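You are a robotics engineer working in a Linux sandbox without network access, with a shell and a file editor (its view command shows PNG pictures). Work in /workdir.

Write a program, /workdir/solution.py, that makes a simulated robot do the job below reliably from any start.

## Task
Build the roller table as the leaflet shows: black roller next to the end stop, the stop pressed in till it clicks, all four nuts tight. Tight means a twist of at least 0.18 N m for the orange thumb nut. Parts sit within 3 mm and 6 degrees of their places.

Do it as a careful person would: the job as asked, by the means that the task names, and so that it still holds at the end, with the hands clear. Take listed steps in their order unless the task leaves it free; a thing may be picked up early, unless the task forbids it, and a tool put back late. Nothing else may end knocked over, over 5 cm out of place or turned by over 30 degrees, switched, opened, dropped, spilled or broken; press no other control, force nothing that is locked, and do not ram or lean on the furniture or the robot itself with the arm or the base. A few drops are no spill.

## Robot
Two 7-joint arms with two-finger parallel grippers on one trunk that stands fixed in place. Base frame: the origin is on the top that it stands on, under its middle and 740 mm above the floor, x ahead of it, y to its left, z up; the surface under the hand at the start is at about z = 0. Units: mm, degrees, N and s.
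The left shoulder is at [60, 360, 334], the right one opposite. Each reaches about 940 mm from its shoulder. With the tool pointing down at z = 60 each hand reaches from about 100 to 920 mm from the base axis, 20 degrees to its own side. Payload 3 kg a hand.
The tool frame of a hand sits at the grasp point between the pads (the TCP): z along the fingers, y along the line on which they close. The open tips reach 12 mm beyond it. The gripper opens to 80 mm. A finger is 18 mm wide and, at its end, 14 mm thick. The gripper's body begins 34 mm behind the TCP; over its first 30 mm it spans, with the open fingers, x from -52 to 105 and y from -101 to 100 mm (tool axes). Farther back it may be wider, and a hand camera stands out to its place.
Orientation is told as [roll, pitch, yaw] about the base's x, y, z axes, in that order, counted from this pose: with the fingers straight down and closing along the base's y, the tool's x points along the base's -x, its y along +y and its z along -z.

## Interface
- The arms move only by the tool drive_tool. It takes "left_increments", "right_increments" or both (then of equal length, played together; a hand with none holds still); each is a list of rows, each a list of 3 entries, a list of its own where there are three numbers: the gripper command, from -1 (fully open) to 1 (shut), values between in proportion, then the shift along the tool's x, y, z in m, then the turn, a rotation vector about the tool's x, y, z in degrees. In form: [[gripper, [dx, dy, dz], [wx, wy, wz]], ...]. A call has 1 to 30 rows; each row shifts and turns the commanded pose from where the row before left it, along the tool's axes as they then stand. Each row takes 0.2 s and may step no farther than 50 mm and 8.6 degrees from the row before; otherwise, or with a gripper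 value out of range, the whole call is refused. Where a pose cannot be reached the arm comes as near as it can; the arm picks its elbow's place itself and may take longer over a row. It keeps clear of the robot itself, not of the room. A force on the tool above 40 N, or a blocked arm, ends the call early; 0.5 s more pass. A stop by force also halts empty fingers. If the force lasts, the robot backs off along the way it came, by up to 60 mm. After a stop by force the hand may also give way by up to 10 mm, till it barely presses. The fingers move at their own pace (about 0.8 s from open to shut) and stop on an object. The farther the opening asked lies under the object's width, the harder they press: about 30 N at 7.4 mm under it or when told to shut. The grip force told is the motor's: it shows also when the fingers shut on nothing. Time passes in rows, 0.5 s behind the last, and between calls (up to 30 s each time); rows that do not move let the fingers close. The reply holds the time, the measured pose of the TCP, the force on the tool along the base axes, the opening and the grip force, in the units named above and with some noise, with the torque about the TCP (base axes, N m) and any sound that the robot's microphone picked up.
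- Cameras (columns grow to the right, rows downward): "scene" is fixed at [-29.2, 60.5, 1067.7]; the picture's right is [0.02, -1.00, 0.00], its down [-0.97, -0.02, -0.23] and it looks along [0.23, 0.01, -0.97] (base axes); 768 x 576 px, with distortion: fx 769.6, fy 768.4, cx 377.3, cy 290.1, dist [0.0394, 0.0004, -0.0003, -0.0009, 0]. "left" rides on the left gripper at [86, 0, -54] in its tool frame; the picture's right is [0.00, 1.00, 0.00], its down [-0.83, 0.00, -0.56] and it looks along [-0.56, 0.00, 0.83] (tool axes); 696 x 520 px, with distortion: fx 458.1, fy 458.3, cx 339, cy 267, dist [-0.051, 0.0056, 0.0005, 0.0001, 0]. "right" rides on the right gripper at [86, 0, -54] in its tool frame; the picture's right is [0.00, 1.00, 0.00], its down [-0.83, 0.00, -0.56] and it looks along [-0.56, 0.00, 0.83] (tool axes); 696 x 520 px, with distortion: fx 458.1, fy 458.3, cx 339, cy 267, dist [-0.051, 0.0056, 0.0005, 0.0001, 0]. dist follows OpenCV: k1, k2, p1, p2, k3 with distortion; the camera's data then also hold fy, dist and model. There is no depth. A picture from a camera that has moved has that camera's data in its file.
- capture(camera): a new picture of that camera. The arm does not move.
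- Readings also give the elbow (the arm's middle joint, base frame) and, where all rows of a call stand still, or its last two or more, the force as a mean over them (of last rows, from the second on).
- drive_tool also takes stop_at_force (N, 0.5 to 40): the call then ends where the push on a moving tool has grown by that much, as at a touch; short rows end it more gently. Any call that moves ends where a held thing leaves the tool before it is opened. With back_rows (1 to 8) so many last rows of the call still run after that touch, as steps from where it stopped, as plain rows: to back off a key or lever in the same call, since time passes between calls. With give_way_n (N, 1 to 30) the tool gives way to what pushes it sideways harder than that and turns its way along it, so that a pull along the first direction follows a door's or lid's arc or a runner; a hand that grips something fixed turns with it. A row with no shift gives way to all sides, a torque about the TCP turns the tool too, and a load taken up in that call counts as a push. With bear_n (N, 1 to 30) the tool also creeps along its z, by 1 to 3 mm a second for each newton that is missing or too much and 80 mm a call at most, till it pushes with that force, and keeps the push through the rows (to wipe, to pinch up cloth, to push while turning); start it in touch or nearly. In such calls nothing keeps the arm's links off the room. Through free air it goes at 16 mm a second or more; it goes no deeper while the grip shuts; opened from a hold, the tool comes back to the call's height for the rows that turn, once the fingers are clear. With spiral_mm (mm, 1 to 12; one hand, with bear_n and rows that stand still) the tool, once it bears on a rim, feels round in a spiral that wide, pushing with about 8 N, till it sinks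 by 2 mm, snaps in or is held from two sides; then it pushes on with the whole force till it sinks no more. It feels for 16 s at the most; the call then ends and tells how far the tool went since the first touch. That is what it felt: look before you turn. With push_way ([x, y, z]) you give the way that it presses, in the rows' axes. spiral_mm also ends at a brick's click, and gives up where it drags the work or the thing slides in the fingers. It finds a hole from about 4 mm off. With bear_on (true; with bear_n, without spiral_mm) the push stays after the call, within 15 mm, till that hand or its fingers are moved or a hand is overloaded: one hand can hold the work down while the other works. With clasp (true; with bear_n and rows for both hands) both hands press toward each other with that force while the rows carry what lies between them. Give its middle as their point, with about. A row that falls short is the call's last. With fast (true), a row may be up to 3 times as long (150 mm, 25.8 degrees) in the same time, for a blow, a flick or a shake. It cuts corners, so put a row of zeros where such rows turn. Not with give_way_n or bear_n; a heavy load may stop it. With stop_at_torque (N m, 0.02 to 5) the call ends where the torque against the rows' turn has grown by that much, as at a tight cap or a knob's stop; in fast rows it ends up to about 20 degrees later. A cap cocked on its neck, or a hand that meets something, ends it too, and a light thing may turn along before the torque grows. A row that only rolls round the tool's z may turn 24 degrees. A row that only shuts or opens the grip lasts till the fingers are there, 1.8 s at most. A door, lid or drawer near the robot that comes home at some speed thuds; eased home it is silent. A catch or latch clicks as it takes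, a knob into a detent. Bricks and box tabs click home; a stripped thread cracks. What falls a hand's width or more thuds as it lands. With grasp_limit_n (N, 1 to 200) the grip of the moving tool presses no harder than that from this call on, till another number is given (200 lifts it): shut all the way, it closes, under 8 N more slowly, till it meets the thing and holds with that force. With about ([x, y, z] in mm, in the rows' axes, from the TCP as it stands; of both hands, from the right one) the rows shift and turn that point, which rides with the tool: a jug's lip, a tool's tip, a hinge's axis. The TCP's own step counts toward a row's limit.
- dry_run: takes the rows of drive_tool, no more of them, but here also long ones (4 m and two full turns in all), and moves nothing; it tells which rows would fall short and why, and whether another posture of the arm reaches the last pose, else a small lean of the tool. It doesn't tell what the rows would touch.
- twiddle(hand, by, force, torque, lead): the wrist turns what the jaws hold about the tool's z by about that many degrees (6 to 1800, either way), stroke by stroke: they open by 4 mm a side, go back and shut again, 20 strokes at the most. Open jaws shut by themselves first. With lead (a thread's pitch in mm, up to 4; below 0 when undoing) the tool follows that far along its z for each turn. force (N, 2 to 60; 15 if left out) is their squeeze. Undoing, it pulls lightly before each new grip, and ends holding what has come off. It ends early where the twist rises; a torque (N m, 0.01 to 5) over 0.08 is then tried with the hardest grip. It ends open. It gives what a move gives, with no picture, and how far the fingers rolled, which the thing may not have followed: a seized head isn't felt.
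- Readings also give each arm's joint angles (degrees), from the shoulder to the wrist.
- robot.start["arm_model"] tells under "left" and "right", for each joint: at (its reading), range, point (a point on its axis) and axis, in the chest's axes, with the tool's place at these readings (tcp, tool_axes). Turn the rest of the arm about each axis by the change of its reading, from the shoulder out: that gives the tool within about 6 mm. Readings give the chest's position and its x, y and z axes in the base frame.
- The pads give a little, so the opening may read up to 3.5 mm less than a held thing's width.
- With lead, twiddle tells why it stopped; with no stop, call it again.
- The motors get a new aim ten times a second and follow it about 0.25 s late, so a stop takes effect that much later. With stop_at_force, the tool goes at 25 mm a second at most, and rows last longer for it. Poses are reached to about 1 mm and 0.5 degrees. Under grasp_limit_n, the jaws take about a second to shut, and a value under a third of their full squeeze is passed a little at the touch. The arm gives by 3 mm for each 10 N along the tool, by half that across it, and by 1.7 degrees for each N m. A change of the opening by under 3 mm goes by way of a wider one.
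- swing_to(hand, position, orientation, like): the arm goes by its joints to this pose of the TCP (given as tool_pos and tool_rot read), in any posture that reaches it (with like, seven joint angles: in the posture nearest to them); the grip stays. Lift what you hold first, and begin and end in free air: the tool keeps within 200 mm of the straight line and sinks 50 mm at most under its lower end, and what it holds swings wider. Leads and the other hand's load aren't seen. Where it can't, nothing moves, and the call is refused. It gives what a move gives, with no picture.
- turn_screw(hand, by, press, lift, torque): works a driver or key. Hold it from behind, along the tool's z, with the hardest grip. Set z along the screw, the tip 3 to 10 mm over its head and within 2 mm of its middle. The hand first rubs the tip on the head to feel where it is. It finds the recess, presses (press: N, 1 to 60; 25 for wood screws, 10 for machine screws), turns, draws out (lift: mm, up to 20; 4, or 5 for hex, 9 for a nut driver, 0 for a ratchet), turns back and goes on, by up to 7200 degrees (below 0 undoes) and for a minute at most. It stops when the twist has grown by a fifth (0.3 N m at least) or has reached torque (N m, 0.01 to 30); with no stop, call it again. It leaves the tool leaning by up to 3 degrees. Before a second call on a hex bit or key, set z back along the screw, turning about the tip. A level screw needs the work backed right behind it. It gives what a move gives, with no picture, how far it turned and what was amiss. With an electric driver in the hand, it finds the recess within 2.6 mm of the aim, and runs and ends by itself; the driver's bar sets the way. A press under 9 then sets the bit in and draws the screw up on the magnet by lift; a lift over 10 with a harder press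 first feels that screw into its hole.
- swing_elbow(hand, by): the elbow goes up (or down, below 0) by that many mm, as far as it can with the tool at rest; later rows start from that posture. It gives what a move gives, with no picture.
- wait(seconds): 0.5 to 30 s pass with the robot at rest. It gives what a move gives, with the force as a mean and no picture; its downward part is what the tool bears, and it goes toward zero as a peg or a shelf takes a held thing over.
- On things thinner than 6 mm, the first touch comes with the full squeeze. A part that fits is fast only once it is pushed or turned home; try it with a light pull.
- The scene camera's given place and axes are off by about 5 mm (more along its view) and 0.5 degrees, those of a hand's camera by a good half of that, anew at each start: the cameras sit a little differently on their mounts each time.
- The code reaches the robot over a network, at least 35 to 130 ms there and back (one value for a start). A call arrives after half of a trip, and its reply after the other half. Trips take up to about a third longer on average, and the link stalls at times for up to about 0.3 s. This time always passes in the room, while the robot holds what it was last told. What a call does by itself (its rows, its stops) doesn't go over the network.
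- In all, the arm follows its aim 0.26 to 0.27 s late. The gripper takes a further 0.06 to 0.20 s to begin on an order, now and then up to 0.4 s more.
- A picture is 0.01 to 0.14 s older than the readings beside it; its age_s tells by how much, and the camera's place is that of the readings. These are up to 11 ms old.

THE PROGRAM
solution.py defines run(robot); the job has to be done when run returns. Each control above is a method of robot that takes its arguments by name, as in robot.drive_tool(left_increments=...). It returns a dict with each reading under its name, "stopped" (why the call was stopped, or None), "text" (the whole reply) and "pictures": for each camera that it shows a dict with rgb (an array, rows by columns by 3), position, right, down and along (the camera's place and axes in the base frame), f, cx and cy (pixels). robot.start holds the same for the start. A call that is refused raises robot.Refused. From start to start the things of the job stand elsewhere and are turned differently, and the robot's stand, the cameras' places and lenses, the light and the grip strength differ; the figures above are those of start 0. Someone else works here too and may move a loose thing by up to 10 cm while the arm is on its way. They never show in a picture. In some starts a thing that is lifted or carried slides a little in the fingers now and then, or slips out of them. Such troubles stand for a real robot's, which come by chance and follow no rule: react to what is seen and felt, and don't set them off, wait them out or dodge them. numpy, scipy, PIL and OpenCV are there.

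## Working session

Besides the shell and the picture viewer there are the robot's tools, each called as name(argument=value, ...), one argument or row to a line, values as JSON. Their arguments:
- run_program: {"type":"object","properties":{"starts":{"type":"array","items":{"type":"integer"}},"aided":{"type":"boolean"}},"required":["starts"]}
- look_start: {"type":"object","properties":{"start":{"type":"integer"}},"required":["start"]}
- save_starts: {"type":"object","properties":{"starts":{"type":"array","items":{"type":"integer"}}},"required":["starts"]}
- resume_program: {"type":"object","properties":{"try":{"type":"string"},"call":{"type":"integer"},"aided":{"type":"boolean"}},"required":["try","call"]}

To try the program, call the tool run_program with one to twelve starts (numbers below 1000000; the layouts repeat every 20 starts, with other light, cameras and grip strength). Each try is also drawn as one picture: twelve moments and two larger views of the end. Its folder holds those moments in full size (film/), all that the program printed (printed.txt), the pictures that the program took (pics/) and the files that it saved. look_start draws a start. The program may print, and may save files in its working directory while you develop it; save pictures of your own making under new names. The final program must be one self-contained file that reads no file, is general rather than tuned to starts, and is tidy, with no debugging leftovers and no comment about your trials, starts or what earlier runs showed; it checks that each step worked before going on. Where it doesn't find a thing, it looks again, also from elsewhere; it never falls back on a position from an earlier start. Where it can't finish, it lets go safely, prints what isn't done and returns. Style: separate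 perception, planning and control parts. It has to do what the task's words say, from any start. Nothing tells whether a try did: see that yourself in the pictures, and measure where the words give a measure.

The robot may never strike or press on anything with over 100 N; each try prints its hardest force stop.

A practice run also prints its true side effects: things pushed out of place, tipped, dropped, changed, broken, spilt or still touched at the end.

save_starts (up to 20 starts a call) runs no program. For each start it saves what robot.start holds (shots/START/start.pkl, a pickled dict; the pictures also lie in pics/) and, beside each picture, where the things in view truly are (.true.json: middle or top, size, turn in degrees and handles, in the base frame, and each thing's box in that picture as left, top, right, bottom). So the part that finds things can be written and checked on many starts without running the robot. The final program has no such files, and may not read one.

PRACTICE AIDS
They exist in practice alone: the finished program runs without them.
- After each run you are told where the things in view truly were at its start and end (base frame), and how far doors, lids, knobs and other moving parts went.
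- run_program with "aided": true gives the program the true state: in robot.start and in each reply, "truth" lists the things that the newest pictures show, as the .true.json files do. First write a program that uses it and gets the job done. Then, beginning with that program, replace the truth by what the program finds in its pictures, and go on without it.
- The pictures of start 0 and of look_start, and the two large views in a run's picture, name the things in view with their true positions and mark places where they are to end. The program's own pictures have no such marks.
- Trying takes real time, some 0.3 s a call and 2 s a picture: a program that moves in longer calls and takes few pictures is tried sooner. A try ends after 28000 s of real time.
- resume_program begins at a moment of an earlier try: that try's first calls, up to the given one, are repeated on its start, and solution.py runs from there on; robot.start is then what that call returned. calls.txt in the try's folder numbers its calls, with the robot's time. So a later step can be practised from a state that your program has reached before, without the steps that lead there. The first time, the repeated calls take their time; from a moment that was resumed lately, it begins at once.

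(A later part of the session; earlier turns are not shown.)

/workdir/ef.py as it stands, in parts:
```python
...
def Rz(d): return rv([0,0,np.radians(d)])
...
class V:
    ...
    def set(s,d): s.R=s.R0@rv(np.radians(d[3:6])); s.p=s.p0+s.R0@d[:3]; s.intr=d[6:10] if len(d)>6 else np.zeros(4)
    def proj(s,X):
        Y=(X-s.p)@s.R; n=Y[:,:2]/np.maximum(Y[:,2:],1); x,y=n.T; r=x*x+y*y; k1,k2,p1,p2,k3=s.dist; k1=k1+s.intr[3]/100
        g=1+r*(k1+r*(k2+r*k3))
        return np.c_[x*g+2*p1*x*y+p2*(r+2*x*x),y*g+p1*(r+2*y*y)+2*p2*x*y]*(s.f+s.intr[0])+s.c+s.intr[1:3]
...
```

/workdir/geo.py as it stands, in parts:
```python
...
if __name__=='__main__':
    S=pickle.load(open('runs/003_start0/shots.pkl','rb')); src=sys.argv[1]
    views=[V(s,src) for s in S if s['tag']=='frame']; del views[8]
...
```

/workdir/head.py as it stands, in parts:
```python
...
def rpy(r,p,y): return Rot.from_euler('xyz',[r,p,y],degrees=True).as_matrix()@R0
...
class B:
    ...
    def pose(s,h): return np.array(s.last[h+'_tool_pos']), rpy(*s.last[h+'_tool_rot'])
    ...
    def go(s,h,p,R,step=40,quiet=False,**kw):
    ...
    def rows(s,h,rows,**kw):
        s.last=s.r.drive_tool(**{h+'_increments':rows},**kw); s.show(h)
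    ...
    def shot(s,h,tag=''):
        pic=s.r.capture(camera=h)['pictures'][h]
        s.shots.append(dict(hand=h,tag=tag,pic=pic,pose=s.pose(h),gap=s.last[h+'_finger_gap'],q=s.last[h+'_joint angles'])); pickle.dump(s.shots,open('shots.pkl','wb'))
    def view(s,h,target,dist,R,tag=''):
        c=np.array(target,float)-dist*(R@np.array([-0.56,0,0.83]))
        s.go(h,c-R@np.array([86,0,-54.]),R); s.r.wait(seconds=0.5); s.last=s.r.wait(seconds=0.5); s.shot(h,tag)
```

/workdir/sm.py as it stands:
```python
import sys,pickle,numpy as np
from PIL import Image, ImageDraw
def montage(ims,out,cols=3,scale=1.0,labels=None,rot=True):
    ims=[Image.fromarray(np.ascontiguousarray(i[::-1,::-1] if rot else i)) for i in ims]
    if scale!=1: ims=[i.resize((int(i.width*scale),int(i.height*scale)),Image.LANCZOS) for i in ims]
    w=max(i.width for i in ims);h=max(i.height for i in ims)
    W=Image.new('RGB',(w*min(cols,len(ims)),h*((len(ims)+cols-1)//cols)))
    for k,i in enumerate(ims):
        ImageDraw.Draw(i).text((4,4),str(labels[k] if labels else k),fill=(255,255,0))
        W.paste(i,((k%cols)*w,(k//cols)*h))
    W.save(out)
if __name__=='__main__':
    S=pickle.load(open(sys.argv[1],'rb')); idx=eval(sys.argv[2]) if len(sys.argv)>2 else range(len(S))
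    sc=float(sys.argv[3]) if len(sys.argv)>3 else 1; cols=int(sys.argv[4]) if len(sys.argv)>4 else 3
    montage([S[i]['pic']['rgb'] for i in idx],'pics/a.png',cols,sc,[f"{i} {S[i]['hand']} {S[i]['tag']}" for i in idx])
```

View /workdir/pics/b.png

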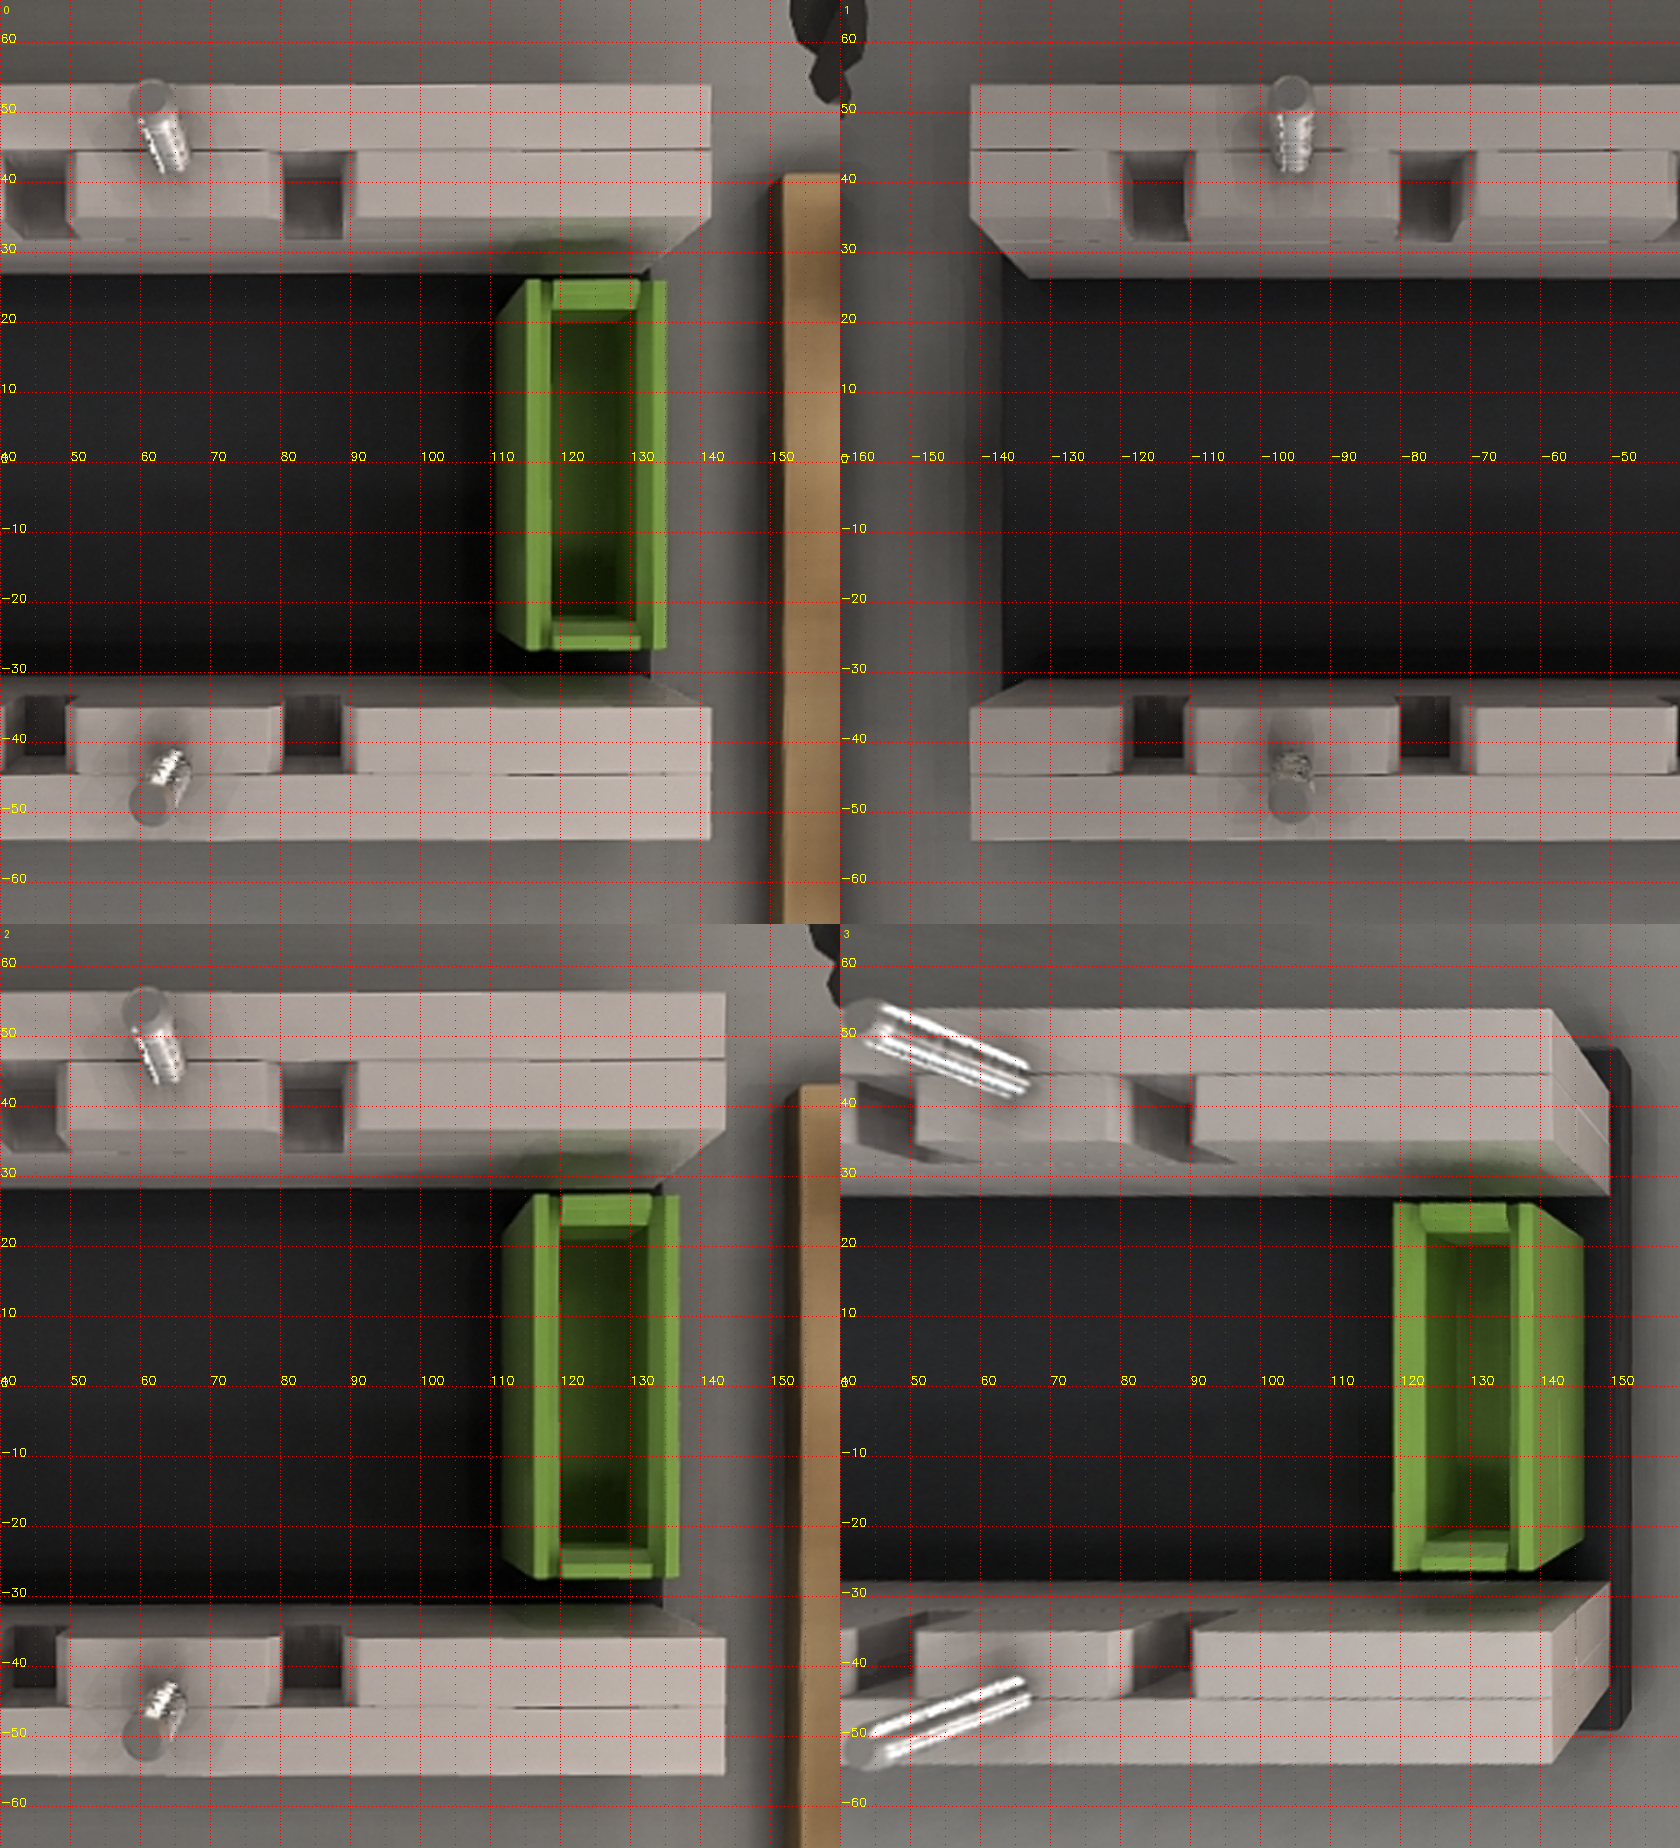

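```bash
cd /workdir; cat > rect.py <<'EOF'
from ef import *
from sm import montage
def rect(v,c,z,w,h,sc,yaw=0,grid=10):
    uu,vv=np.meshgrid(np.arange(-w,w,1/sc),np.arange(h,-h,-1/sc))
    P=v.proj(np.c_[vv.ravel(),-uu.ravel(),np.zeros(uu.size)]@Rz(yaw).T+[c[0],c[1],z]).astype(np.float32)
    im=cv2.remap(v.rgb,P[:,0].reshape(uu.shape),P[:,1].reshape(uu.shape),cv2.INTER_CUBIC)
    for u in range(-w//grid*grid+grid,w,grid): im[::4,int((u+w)*sc)]=(0,255,255); cv2.putText(im,str(u),(int((u+w)*sc),30),0,.4,(255,255,0))
    for u in range(-h//grid*grid+grid,h,grid): im[int((h-u)*sc),::4]=(0,255,255); cv2.putText(im,str(u),(0,int((h-u)*sc)),0,.4,(255,255,0))
    return im
if __name__=='__main__':
    S=pickle.load(open('runs/003_start0/shots.pkl','rb'))
    vs={i:V(S[i],'tool') for i in (8,9,10,11,12,13,16)}
    for v in vs.values(): v.set(np.array([2.67,.39,2.09,.12,-.03,.01]))
    montage([rect(vs[9],(232,-139),21,25,50,9,grid=5),rect(vs[9],(232,-79),21,25,50,9,grid=5),rect(vs[11],(234,-234),23,25,50,9,grid=5),rect(vs[9],(330,-100),20,25,50,9,grid=5)],'pics/b.png',4,rot=False)
EOF
python3 rect.py
```

```text
(no output)
```

View /workdir/pics/b.png

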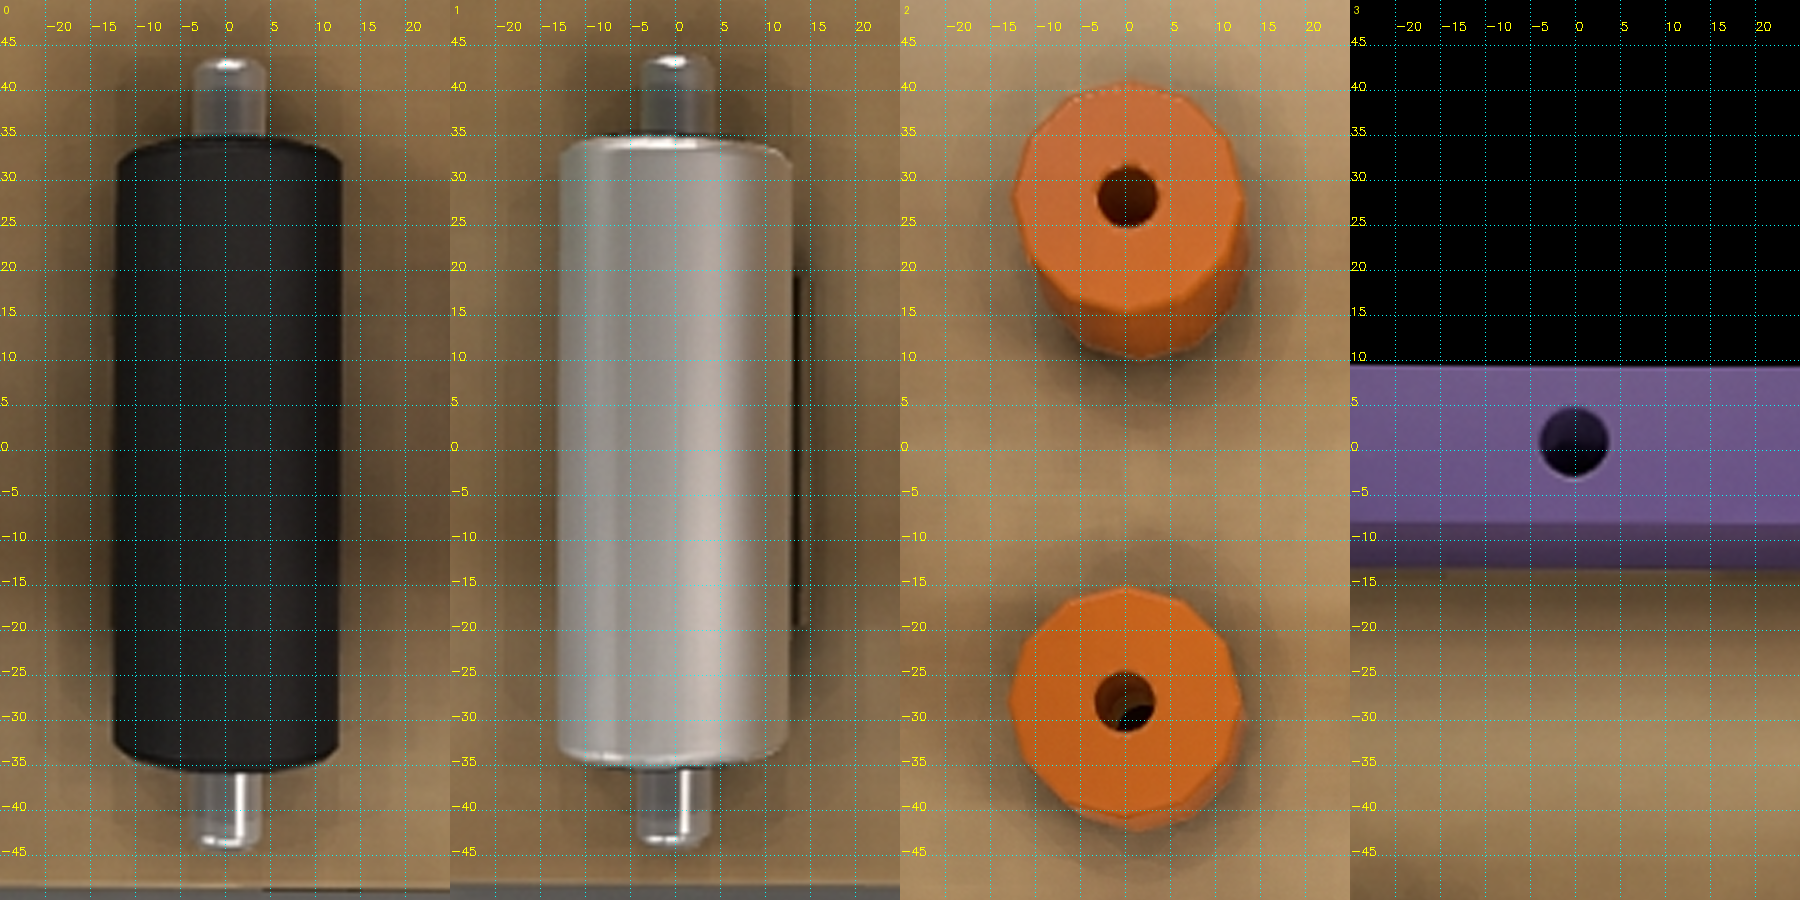

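```bash
cd /workdir; cat >> head.py <<'EOF'
    def grip(s,h,gap,n=1,**kw):
        s.g[h]=1-gap/40; s.rows(h,[[s.g[h],[0,0,0],[0,0,0]]]*n,**kw)
    def fine(s,h,p,R,**kw):
        s.go(h,p,R,quiet=True,**kw)
        for k in range(3):
            if np.abs(s.pose(h)[0]-p).max()<0.45 or s.last['stopped']: break
            s.go(h,p,R,quiet=True)
        print('fine',k,np.array(p),s.pose(h)[0]-p,np.degrees(Rot.from_matrix(s.pose(h)[1]@R.T).as_rotvec()),np.round(s.last[h+'_joint angles']),s.last['stopped'])
    def shift(s,h,d,n=1,**kw):
        R=s.pose(h)[1]; s.rows(h,[[s.g[h],(R.T@np.array(d,float)/n/1000).tolist(),[0,0,0]]]*n,**kw)
FY=-90.37
def FP(u,v,z): return np.array([296.75,124.16,0])+Rot.from_euler('z',FY,degrees=True).apply([u,v,z])
EOF
cp head.py solution.py; cat >> solution.py <<'EOF'
def run(robot):
    b=B(robot); h='left'
    b.go('right',[380,-600,300],rpy(0,0,-30))
    p,R=b.pose(h); b.go(h,[p[0],p[1],360],R); b.go(h,[450,100,340],R)
    b.go(h,[300,-120,150],R); V=rpy(0,0,-0.37)
    for k in range(10): b.shift(h,[0.3,0,0])
    for k in range(6): b.shift(h,[0,0,-0.3])
    for k in range(6): b.rows(h,[[-1,[0,0,0],[0,0,0.15]]])
    print('STOP'); b.grip(h,36)
    b.fine(h,[234,-185,90],V); b.shot(h,'pre'); b.fine(h,[234,-185,50],V); b.shot(h,'at'); b.grip(h,0); b.shot(h,'held')
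    b.shift(h,[0,0,60],3); b.shot(h,'lift')
    b.fine(h,FP(126.5,0,110),V); b.fine(h,FP(126.5,0,92),V); b.shot(h,'over')
    b.shift(h,[0,0,-40],20,stop_at_force=5); b.shot(h,'touch')
    for k in range(8):
        b.shift(h,[0,0,-2],2,stop_at_force=25)
        if b.last['stopped'] or b.last['left_ft_force'][2]>28: break
    b.shot(h,'in'); b.grip(h,30); b.shift(h,[0,0,50],2); b.shot(h,'out')
    print('BLACK'); b.grip(h,42)
    b.fine(h,[232,-139,100],V); b.fine(h,[232,-139,21.5],V); b.shot(h,'at'); b.grip(h,0); b.shot(h,'held'); b.shift(h,[0,0,80],3)
    b.fine(h,FP(84.5,0,100),V); b.fine(h,FP(84.5,0,60),V); b.shot(h,'over')
    b.shift(h,[0,0,-22],11,stop_at_force=5); b.shot(h,'touch'); b.grip(h,29); b.shift(h,[0,0,50],2); b.shot(h,'out')
    print('SILVER'); b.grip(h,42)
    b.fine(h,[232,-79,100],V); b.fine(h,[232,-79,27],V); b.shot(h,'at'); b.grip(h,0); b.shot(h,'held'); b.shift(h,[0,0,80],3)
    b.fine(h,FP(44.5,0,100),V); b.fine(h,FP(44.5,0,65),V); b.shot(h,'over')
    b.shift(h,[0,0,-22],11,stop_at_force=5); b.shot(h,'touch'); b.grip(h,28); b.shift(h,[0,0,50],2); b.shot(h,'out')
    print('TILT'); b.grip(h,42); T=rpy(0,30,-0.37)
    b.go(h,[320,200,110],T); b.go(h,[320,345,110],T); b.fine(h,[270,345,80],T);  b.fine(h,[270,345,22],T); b.shot(h,'at'); b.grip(h,0); b.shot(h,'held'); b.shift(h,[0,0,80],3)
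    b.fine(h,FP(4.5,0,100),T); b.fine(h,FP(4.5,0,62),T); b.shot(h,'over')
    b.shift(h,[0,0,-22],11,stop_at_force=5); b.shot(h,'touch'); b.grip(h,28); b.shift(h,[0,0,50],2); b.shot(h,'out')
    b.view(h,FP(40,0,45),220,rpy(0,34,0),'end')
EOF
cat > pr.sh <<'EOF'
#!/bin/bash
cat $(ls -d runs/* | tail -1)/printed.txt
EOF
chmod +x pr.sh
```

```text
(no output)
```

run_program(
  starts=[0],
)

```text
start 0: the program ran to its end; ended at 114 s after 129 calls; force stops 3, the hardest at 40 N; side effects: none; picture: runs/004_start0/film.png
truly, at the start (base frame, mm): roller table frame middle [297.0, 126.0, 36.0], turned -90.0 degrees; silver roller middle [271.0, 537.0, 21.0], turned -90.0 degrees; silver roller middle [270.0, 473.0, 21.0], turned -90.0 degrees; silver roller middle [270.0, 409.0, 21.0], turned -90.0 degrees; silver roller middle [270.0, 345.0, 21.0], turned -90.0 degrees; silver roller middle [232.0, -79.0, 21.0], turned -90.0 degrees; black brake roller middle [232.0, -139.0, 21.0], turned -90.0 degrees; purple guide rail middle [336.0, 441.0, 14.0], turned -90.0 degrees; purple guide rail middle [330.0, -180.0, 14.0], turned -90.0 degrees; orange thumb nut middle [206.0, -234.0, 16.0], turned -90.0 degrees; orange thumb nut middle [206.0, -289.0, 16.0], turned -90.0 degrees; orange thumb nut middle [262.0, -234.0, 16.0], turned -90.0 degrees; orange thumb nut middle [262.0, -289.0, 16.0], turned -90.0 degrees; pink end stop middle [234.0, -185.0, 33.0], turned -90.0 degrees; leaflet middle [513.0, 252.0, 133.0], turned -93.0 degrees; right parts board of the roller table middle [264.0, -179.0, 8.0], turned -90.0 degrees
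truly, at the end (base frame, mm): roller table frame middle [297.0, 126.0, 36.0], turned -90.0 degrees; silver roller middle [301.0, 307.0, 106.0], turned -91.0 degrees; silver roller middle [300.0, 243.0, 96.0], turned -91.0 degrees; silver roller middle [300.0, 180.0, 87.0], turned -91.0 degrees; silver roller middle [299.0, 117.0, 77.0], turned -91.0 degrees; silver roller middle [439.0, 49.0, 42.0], turned -68.0 degrees; black brake roller middle [446.0, -36.0, 38.0], turned 158.0 degrees; purple guide rail middle [367.0, 197.0, 82.0], turned -91.0 degrees; purple guide rail middle [490.0, -25.0, 13.0], turned -78.0 degrees; orange thumb nut middle [485.0, -123.0, 11.0], turned -95.0 degrees; orange thumb nut middle [428.0, -230.0, 12.0], turned -89.0 degrees; orange thumb nut middle [485.0, -91.0, 12.0], turned -78.0 degrees; orange thumb nut middle [487.0, -148.0, 10.0], turned -67.0 degrees; pink end stop middle [296.0, -2.0, 55.0], turned -90.0 degrees; left parts board of the roller table middle [300.0, 214.0, 79.0], turned -91.0 degrees; right parts board of the roller table middle [402.0, -56.0, 49.0], turned -88.0 degrees
 79.9, 112.2] [0.0, 0.1, -0.7] F [0.2, 0.3, 0.2] T [0.04, -0.02, 0.0] gap 28.0 0.0 None ['stops so far: 1, the hardest at 40 N']
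TILT
 93.5 [296.2, 80.1, 112.4] [0.1, 0.1, -0.7] F [0.4, -1.3, 0.7] T [-0.01, 0.0, -0.03] gap 42.2 0.0 None ['stops so far: 1, the hardest at 40 N']
go left [320. 200. 110.] err [ 0.  -0.1 -0.6] [-0.34  0.2   0.07] None [  7.   1.  19. 154.  16.  53.  13.] [ 26.   1.   0. 155.  16.  53.  13.]
go left [320. 345. 110.] err [-0.7  1.1 -0.8] [-0.   -0.2   0.07] None [ -5.  -4.   7. 161.   2.  53.   1.] [  3.  -4.   0. 161.   1.  53.   1.]
fine 1 [270 345  80] [-0.4 -0.1 -0.2] [0.09 0.2  0.02] [ -4.  -4.   8. 169.   3.  45.   1.] None
fine 0 [270 345  22] [-0.8 -0.4  1.2] [ 0.    0.1  -0.03] [ -4.  11.   7. 167.  -0.  32.   3.] stopped in row 2 (left hand): the force on the tool passed its limit at 40 N (the readings are from after the stop); the commanded pose is now the measured one
 101.0 [269.1, 344.6, 23.2] [0.1, 30.1, -0.4] F [0.7, 0.3, 0.7] T [0.11, -0.02, 0.04] gap 25.8 29.7 None ['stops so far: 2, the hardest at 40 N']
 102.4 [268.8, 344.4, 102.3] [-0.8, 30.2, -0.8] F [0.7, -0.1, -4.6] T [-0.44, 0.05, 0.04] gap 25.9 29.6 None ['stops so far: 2, the hardest at 40 N']
fine 2 [296.72 119.66 100.  ] [ 0.18 -0.16  0.1 ] [-0.   -0.1   0.27] [ 14.   6.  24. 151.  21.  49.  21.] None
fine 0 [296.72 119.66  62.  ] [ 1.08 -2.16 21.3 ] [1.12 0.3  0.12] [ 15.  10.  23. 150.  18.  48.  23.] stopped in row 1 (left hand): the force on the tool passed its limit at 40 N (the readings are from after the stop); the commanded pose is now the measured one
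 107.9 [297.9, 117.6, 83.6] [1.6, 30.4, 0.6] F [-0.9, -1.6, 0.2] T [0.03, -0.01, -0.04] gap 25.7 30.0 stopped in row 2 (left hand): the force on the tool changed by as much as was asked; the commanded pose now lies on the row's line, as far along as the tool got ['stops so far: 3, the hardest at 40 N', "stopped in row 2 (left hand): the force on the tool changed by as much as was asked; the commanded pose now lies on the row's line, as far along as the tool got"]
 109.4 [297.9, 118.1, 82.9] [0.2, 30.2, 0.0] F [-0.2, -1.3, 2.1] T [0.07, 0.01, 0.05] gap 28.0 0.7 None ['stops so far: 3, the hardest at 40 N']
 110.4 [297.8, 118.5, 132.8] [0.1, 30.2, 0.0] F [-0.6, 1.2, 0.2] T [0.02, -0.02, -0.04] gap 27.6 0.0 None ['stops so far: 3, the hardest at 40 N']
go left [338.  84. 172.] err [-0.76  0.34 -0.42] [ 0.17  0.5  -0.31] None [ 13.   5.  23. 138.  19.  68.  24.] [ 36.   4.   0. 138.  21.  68.  23.]
```

```bash
cd /workdir; ./pr.sh | cut -c1-330 | head -n -18; python3 sm.py $(ls -d runs/* | tail -1)/shots.pkl "range(24)" 0.48 6
```

```text
go right [ 380. -600.  300.] err [-0.1  0.  -0.3] [ 0.26 -0.15  0.1 ] None [-19. -25. -18. 148.  -8.  56.  -0.] [-37. -24.   0. 148.   0.  55.  -7.]
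go left [624. 307. 360.] err [-0.7 -0.2  0.6] [ 0.  -0.1  0. ] None [  4.   2.   2. 112.  -0.  66.   6.] [  5.   2.   0. 112.  -0.  66.   5.]
go left [450. 100. 340.] err [-0.2  0.5 -0.8] [ 0.1 -0.1  0. ] None [ 16. -14.  16. 133.   4.  61.  30.] [ 34. -14.   0. 133.  -0.  61.  34.]
go left [ 300. -120.  150.] err [0.7 0.3 2.3] [0. 0. 0.] None [ 33.  16.  30. 130. -14.  37.  73.] [ 63.  14.   0. 130.  -0.  36.  63.]
 9.4 [300.6, -119.6, 152.1] [0.0, 0.0, 0.0] F [0.3, 0.2, -0.1] T [0.04, -0.03, 0.0] gap 80.0 0.1 None []
 10.2 [300.6, -119.7, 152.1] [0.0, 0.0, 0.0] F [-0.8, -0.1, -0.1] T [-0.01, 0.01, -0.02] gap 80.0 0.0 None []
 11.8 [300.7, -120.5, 150.9] [0.0, 0.0, 0.0] F [0.3, 0.3, 0.0] T [0.03, -0.02, 0.0] gap 80.0 0.0 None []
 12.6 [300.8, -120.5, 151.1] [0.0, 0.0, 0.0] F [-0.6, 1.3, -0.4] T [-0.02, 0.02, 0.03] gap 80.0 0.1 None []
 13.4 [301.8, -120.5, 150.8] [0.0, 0.0, 0.0] F [-0.8, -0.2, -0.3] T [-0.01, -0.02, -0.01] gap 80.0 0.0 None []
 14.2 [301.7, -120.6, 150.9] [0.0, 0.0, 0.0] F [-0.5, 0.0, -1.0] T [-0.01, -0.01, 0.01] gap 80.0 0.1 None []
 15.0 [301.8, -120.6, 150.9] [0.0, 0.0, 0.0] F [0.1, 0.3, -1.0] T [-0.03, -0.02, -0.01] gap 80.0 0.0 None []
 15.8 [302.6, -120.5, 150.9] [0.0, 0.0, 0.0] F [0.4, -0.3, 0.3] T [-0.04, -0.03, -0.03] gap 80.0 0.0 None []
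 16.6 [302.5, -120.6, 150.9] [0.0, 0.0, 0.0] F [0.9, -0.4, -0.2] T [0.02, -0.01, -0.04] gap 80.0 0.0 None []
 17.4 [302.5, -120.6, 150.9] [0.0, 0.0, 0.0] F [0.2, -0.2, -0.7] T [0.01, -0.02, 0.0] gap 80.0 0.1 None []
 18.2 [302.5, -120.6, 150.9] [0.0, 0.0, 0.0] F [0.0, -0.2, 0.3] T [0.01, 0.01, -0.01] gap 80.0 0.1 None []
 19.1 [302.5, -120.6, 150.9] [0.0, 0.0, 0.0] F [0.3, 1.4, -0.1] T [0.05, -0.02, 0.01] gap 80.0 0.0 None []
 19.9 [302.5, -120.6, 150.9] [0.0, 0.0, 0.0] F [0.3, 1.3, 0.6] T [0.01, 0.02, 0.02] gap 80.0 0.0 None []
 20.7 [302.7, -120.6, 149.9] [0.0, 0.0, 0.0] F [-0.3, -0.4, 0.5] T [0.03, -0.01, -0.02] gap 80.0 0.1 None []
 21.5 [302.7, -120.7, 150.0] [0.0, 0.0, 0.0] F [0.3, -0.1, -0.1] T [-0.02, 0.0, 0.0] gap 80.0 0.1 None []
 22.3 [302.7, -120.6, 150.0] [0.0, 0.0, 0.0] F [-0.6, 0.6, 0.6] T [0.03, 0.01, -0.01] gap 80.0 0.1 None []
 23.1 [302.7, -120.7, 150.0] [0.0, 0.0, 0.0] F [0.1, 0.0, -0.1] T [-0.01, 0.01, -0.01] gap 80.0 0.0 None []
 23.9 [302.7, -120.7, 150.0] [0.0, 0.0, 0.0] F [-0.5, 1.5, 0.9] T [-0.01, -0.01, 0.01] gap 80.0 0.1 None []
 24.7 [302.7, -120.6, 149.9] [0.0, 0.0, -0.5] F [-0.4, 0.2, 0.1] T [-0.03, 0.02, 0.01] gap 80.0 0.1 None []
 25.5 [303.5, -119.9, 149.1] [0.0, 0.0, -0.5] F [0.2, 0.2, 0.3] T [-0.06, 0.03, 0.02] gap 80.0 0.1 None []
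 26.3 [303.1, -120.3, 149.6] [0.0, 0.0, -0.5] F [0.0, -0.4, 0.0] T [-0.01, 0.0, -0.01] gap 80.0 0.0 None []
 27.1 [303.1, -120.2, 149.5] [0.0, 0.0, -1.0] F [0.3, 0.0, 0.4] T [-0.03, 0.02, -0.02] gap 80.0 0.1 None []
STOP
 28.4 [303.1, -120.2, 149.4] [0.0, 0.0, -1.0] F [0.0, 0.4, 0.8] T [0.04, 0.0, 0.0] gap 35.6 0.0 None []
fine 2 [ 234 -185   90] [-0.2  0.4  0.4] [ 0.    0.1  -0.03] [ 45.  29.  26. 122. -22.  34.  87.] None
fine 2 [ 234 -185   50] [0.6 0.6 0.7] [-0.   -0.4  -0.03] [ 48.  34.  22. 120. -26.  30.  90.] None
 36.8 [234.6, -184.3, 50.5] [0.1, -0.3, -0.4] F [-0.4, 0.2, -0.6] T [0.0, 0.0, -0.01] gap 11.5 30.2 None []
 38.1 [235.2, -183.5, 110.0] [0.1, -0.3, -0.4] F [0.1, 0.3, -0.3] T [0.0, -0.01, -0.01] gap 11.5 30.2 None []
fine 2 [295.93  -2.34 110.  ] [0.27 0.04 0.  ] [ 0.1   0.1  -0.03] [ 27.   8.  29. 150.  -9.  24.  63.] None
fine 1 [295.93  -2.34  92.  ] [-0.33 -0.26 -0.1 ] [ 0.1   0.1  -0.03] [ 28.  11.  26. 150. -14.  21.  67.] None
 45.1 [296.5, -3.1, 84.2] [0.2, 0.1, -0.4] F [-0.1, 0.8, -0.1] T [0.01, 0.0, -0.02] gap 11.5 30.3 stopped in row 6 (left hand): the force on the tool changed by as much as was asked; the commanded pose now lies on the row's line, as far along as the tool got ["stopped in row 6 (left hand): the force on the tool changed by as muc
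 46.2 [296.6, -3.0, 83.8] [0.2, -0.1, -0.3] F [-0.8, 1.4, 4.6] T [0.07, -0.08, 0.02] gap 11.5 30.2 None []
 47.2 [296.8, -2.8, 79.3] [0.1, 0.1, -0.4] F [-0.4, -0.1, -0.4] T [0.05, -0.01, -0.02] gap 11.5 30.1 None []
 48.2 [296.6, -2.7, 78.1] [0.1, 0.1, -0.4] F [-0.4, 0.0, 1.2] T [-0.01, -0.02, 0.0] gap 11.5 29.6 None []
 49.2 [296.5, -3.1, 76.5] [0.3, 0.1, -0.4] F [0.9, 2.4, 0.9] T [0.11, 0.01, 0.01] gap 11.5 29.8 None []
 50.2 [296.5, -2.8, 74.1] [0.3, 0.1, -0.4] F [0.6, 2.8, 0.4] T [0.12, 0.01, -0.02] gap 11.5 29.5 None []
 51.2 [296.5, -2.7, 73.6] [0.2, 0.1, -0.4] F [0.3, 2.0, 2.8] T [0.02, -0.02, 0.0] gap 11.5 29.8 None []
 52.2 [296.1, -2.4, 72.7] [0.1, -0.1, -0.4] F [-1.8, 6.1, 9.3] T [0.06, -0.13, -0.03] gap 11.5 30.3 None ['heard: snap']
 53.2 [296.1, -2.4, 72.7] [0.1, -0.1, -0.4] F [-3.8, 7.9, 12.9] T [0.04, -0.08, -0.05] gap 11.5 30.4 None []
 54.7 [296.1, -2.3, 72.6] [0.1, -0.1, -0.4] F [-0.3, -0.2, -0.4] T [0.0, 0.01, -0.01] gap 29.4 0.0 None []
 55.7 [297.0, -4.0, 118.8] [0.3, 0.2, -0.5] F [0.0, 0.1, 0.3] T [-0.01, 0.01, 0.01] gap 29.4 0.1 None []
BLACK
 56.8 [296.9, -3.9, 118.5] [0.4, 0.3, -0.5] F [-0.9, -0.2, -0.6] T [0.01, 0.02, 0.01] gap 41.8 0.2 None []
fine 2 [ 232 -139  100] [ 0.2 -0.4 -0.5] [ 0.3  -0.2  -0.03] [ 43.  22.  27. 131. -20.  31.  85.] None
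fine 1 [ 232.  -139.    21.5] [0.1 0.3 0.2] [-0.4   0.2   0.07] [ 48.  33.  19. 128. -28.  22.  90.] None
 63.7 [232.0, -139.1, 20.7] [-0.4, -0.2, -0.4] F [0.3, 2.6, 0.8] T [-0.1, -0.11, -0.1] gap 25.9 30.0 None []
 65.2 [232.0, -138.1, 101.2] [-0.1, 0.2, -0.3] F [1.1, -0.5, -4.1] T [0.11, 0.12, 0.0] gap 25.9 29.8 None []
fine 2 [296.2   39.66 100.  ] [ 0.4  -0.26  0.4 ] [ 0.    0.2  -0.03] [ 24.   5.  28. 156.  -6.  20.  58.] None
fine 0 [296.2   39.66  60.  ] [ 1.   -0.26 39.5 ] [-1.5  -0.09 -0.23] [ 24.   5.  28. 157.  -5.  17.  56.] stopped in row 2 (left hand): the force on the tool passed its limit at 40 N (the readings are from after the stop); the commanded pose is now the measured one
 71.3 [297.4, 39.2, 99.5] [-1.5, -0.1, -0.5] F [-0.2, -0.1, -2.7] T [0.14, 0.12, -0.01] gap 25.9 29.7 stopped in row 2 (left hand): the force on the tool changed by as much as was asked; the commanded pose now lies on the row's line, as far along as the tool got ['stops so far: 1, the hardest at 40 N', "stopped in row 2 (left ha
 72.7 [297.5, 39.2, 99.7] [-1.6, -0.1, -0.5] F [0.0, 0.7, 0.7] T [-0.01, 0.01, 0.03] gap 28.6 0.1 None ['stops so far: 1, the hardest at 40 N']
 73.7 [296.6, 38.0, 149.6] [-1.6, -0.2, -0.5] F [-0.8, -0.4, 0.1] T [0.01, 0.02, 0.0] gap 28.6 0.1 None ['stops so far: 1, the hardest at 40 N']
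SILVER
 74.8 [296.8, 38.0, 149.5] [-1.5, -0.1, -0.5] F [0.0, 0.4, -0.3] T [0.03, -0.01, 0.01] gap 42.0 0.1 None ['stops so far: 1, the hardest at 40 N']
fine 2 [232 -79 100] [ 0.8 -0.3  0.9] [-0.   -0.1   0.07] [ 35.  15.  31. 142. -19.  26.  82.] None
fine 2 [232 -79  27] [-0.1  0.   0.1] [-0.   -0.1  -0.03] [ 43.  27.  20. 139. -32.  18.  92.] None
 83.8 [232.1, -79.0, 27.2] [0.0, -0.1, -0.3] F [-0.8, 0.4, 0.1] T [0.01, 0.01, -0.01] gap 0.0 21.0 None ['stops so far: 1, the hardest at 40 N']
 85.1 [231.5, -78.3, 107.3] [0.0, -0.2, -0.3] F [-0.8, 0.1, 0.0] T [-0.01, 0.0, -0.01] gap 0.0 21.6 None ['stops so far: 1, the hardest at 40 N']
fine 1 [296.46  79.66 100.  ] [0.34 0.14 0.3 ] [-0.   -0.1   0.07] [ 19.   1.  31. 162.  -2.  17.  51.] None
```

View /workdir/pics/a.png

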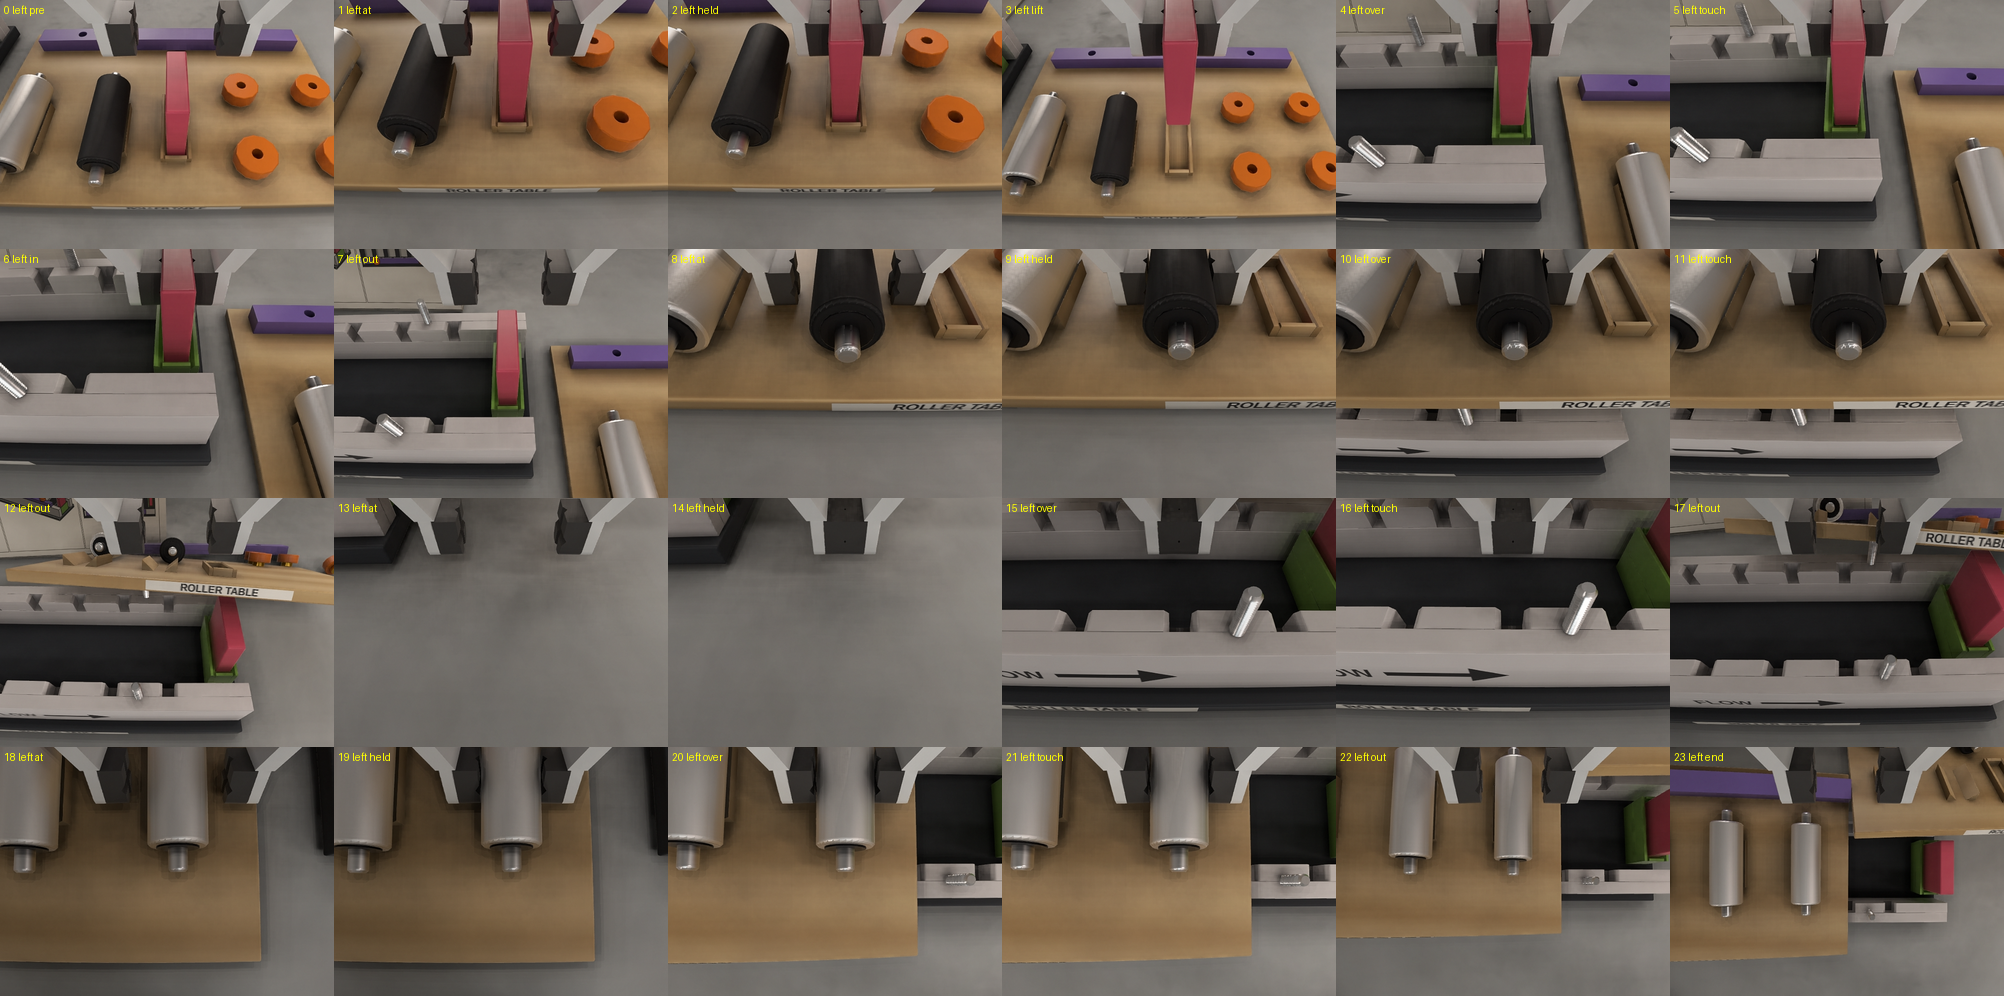

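```bash
cd /workdir; python3 - <<'EOF'
from rect import *
S=pickle.load(open('runs/004_start0/shots.pkl','rb')); S3=pickle.load(open('runs/003_start0/shots.pkl','rb'))
v=V(S3[27],'tool'); v.set(np.array([2.64,1.12,4.27,-.36,.05,-.02]))
sc=12
yy,zz=np.meshgrid(np.arange(-40,40,1/sc),np.arange(-35,20,1/sc))
P=v.proj(np.c_[np.full(yy.size,9),yy.ravel(),zz.ravel()]@v.tR.T+v.tp).astype(np.float32)
im=cv2.remap(v.rgb,P[:,0].reshape(yy.shape),P[:,1].reshape(yy.shape),cv2.INTER_CUBIC)
for u in range(-40,40,5): im[::4,(u+40)*sc]=(0,255,255); cv2.putText(im,str(u),((u+40)*sc,640),0,.4,(255,255,0))
for u in range(-35,20,5): im[(u+35)*sc,::4]=(0,255,255); cv2.putText(im,str(u),(0,(u+35)*sc),0,.4,(255,255,0))
a=cv2.resize(S[23]['pic']['rgb'][::-1,::-1][0:200,400:696],None,fx=3.2,fy=3.2,interpolation=cv2.INTER_CUBIC)
b=cv2.resize(S[12]['pic']['rgb'][::-1,::-1][40:240,150:446],None,fx=3.2,fy=3.2,interpolation=cv2.INTER_CUBIC)
c=cv2.resize(S[8]['pic']['rgb'][::-1,::-1][0:300,0:444],None,fx=2.15,fy=2.15,interpolation=cv2.INTER_CUBIC)
montage([im,a,b,c],'pics/b.png',2,rot=False)
EOF
```

```text
(no output)
```

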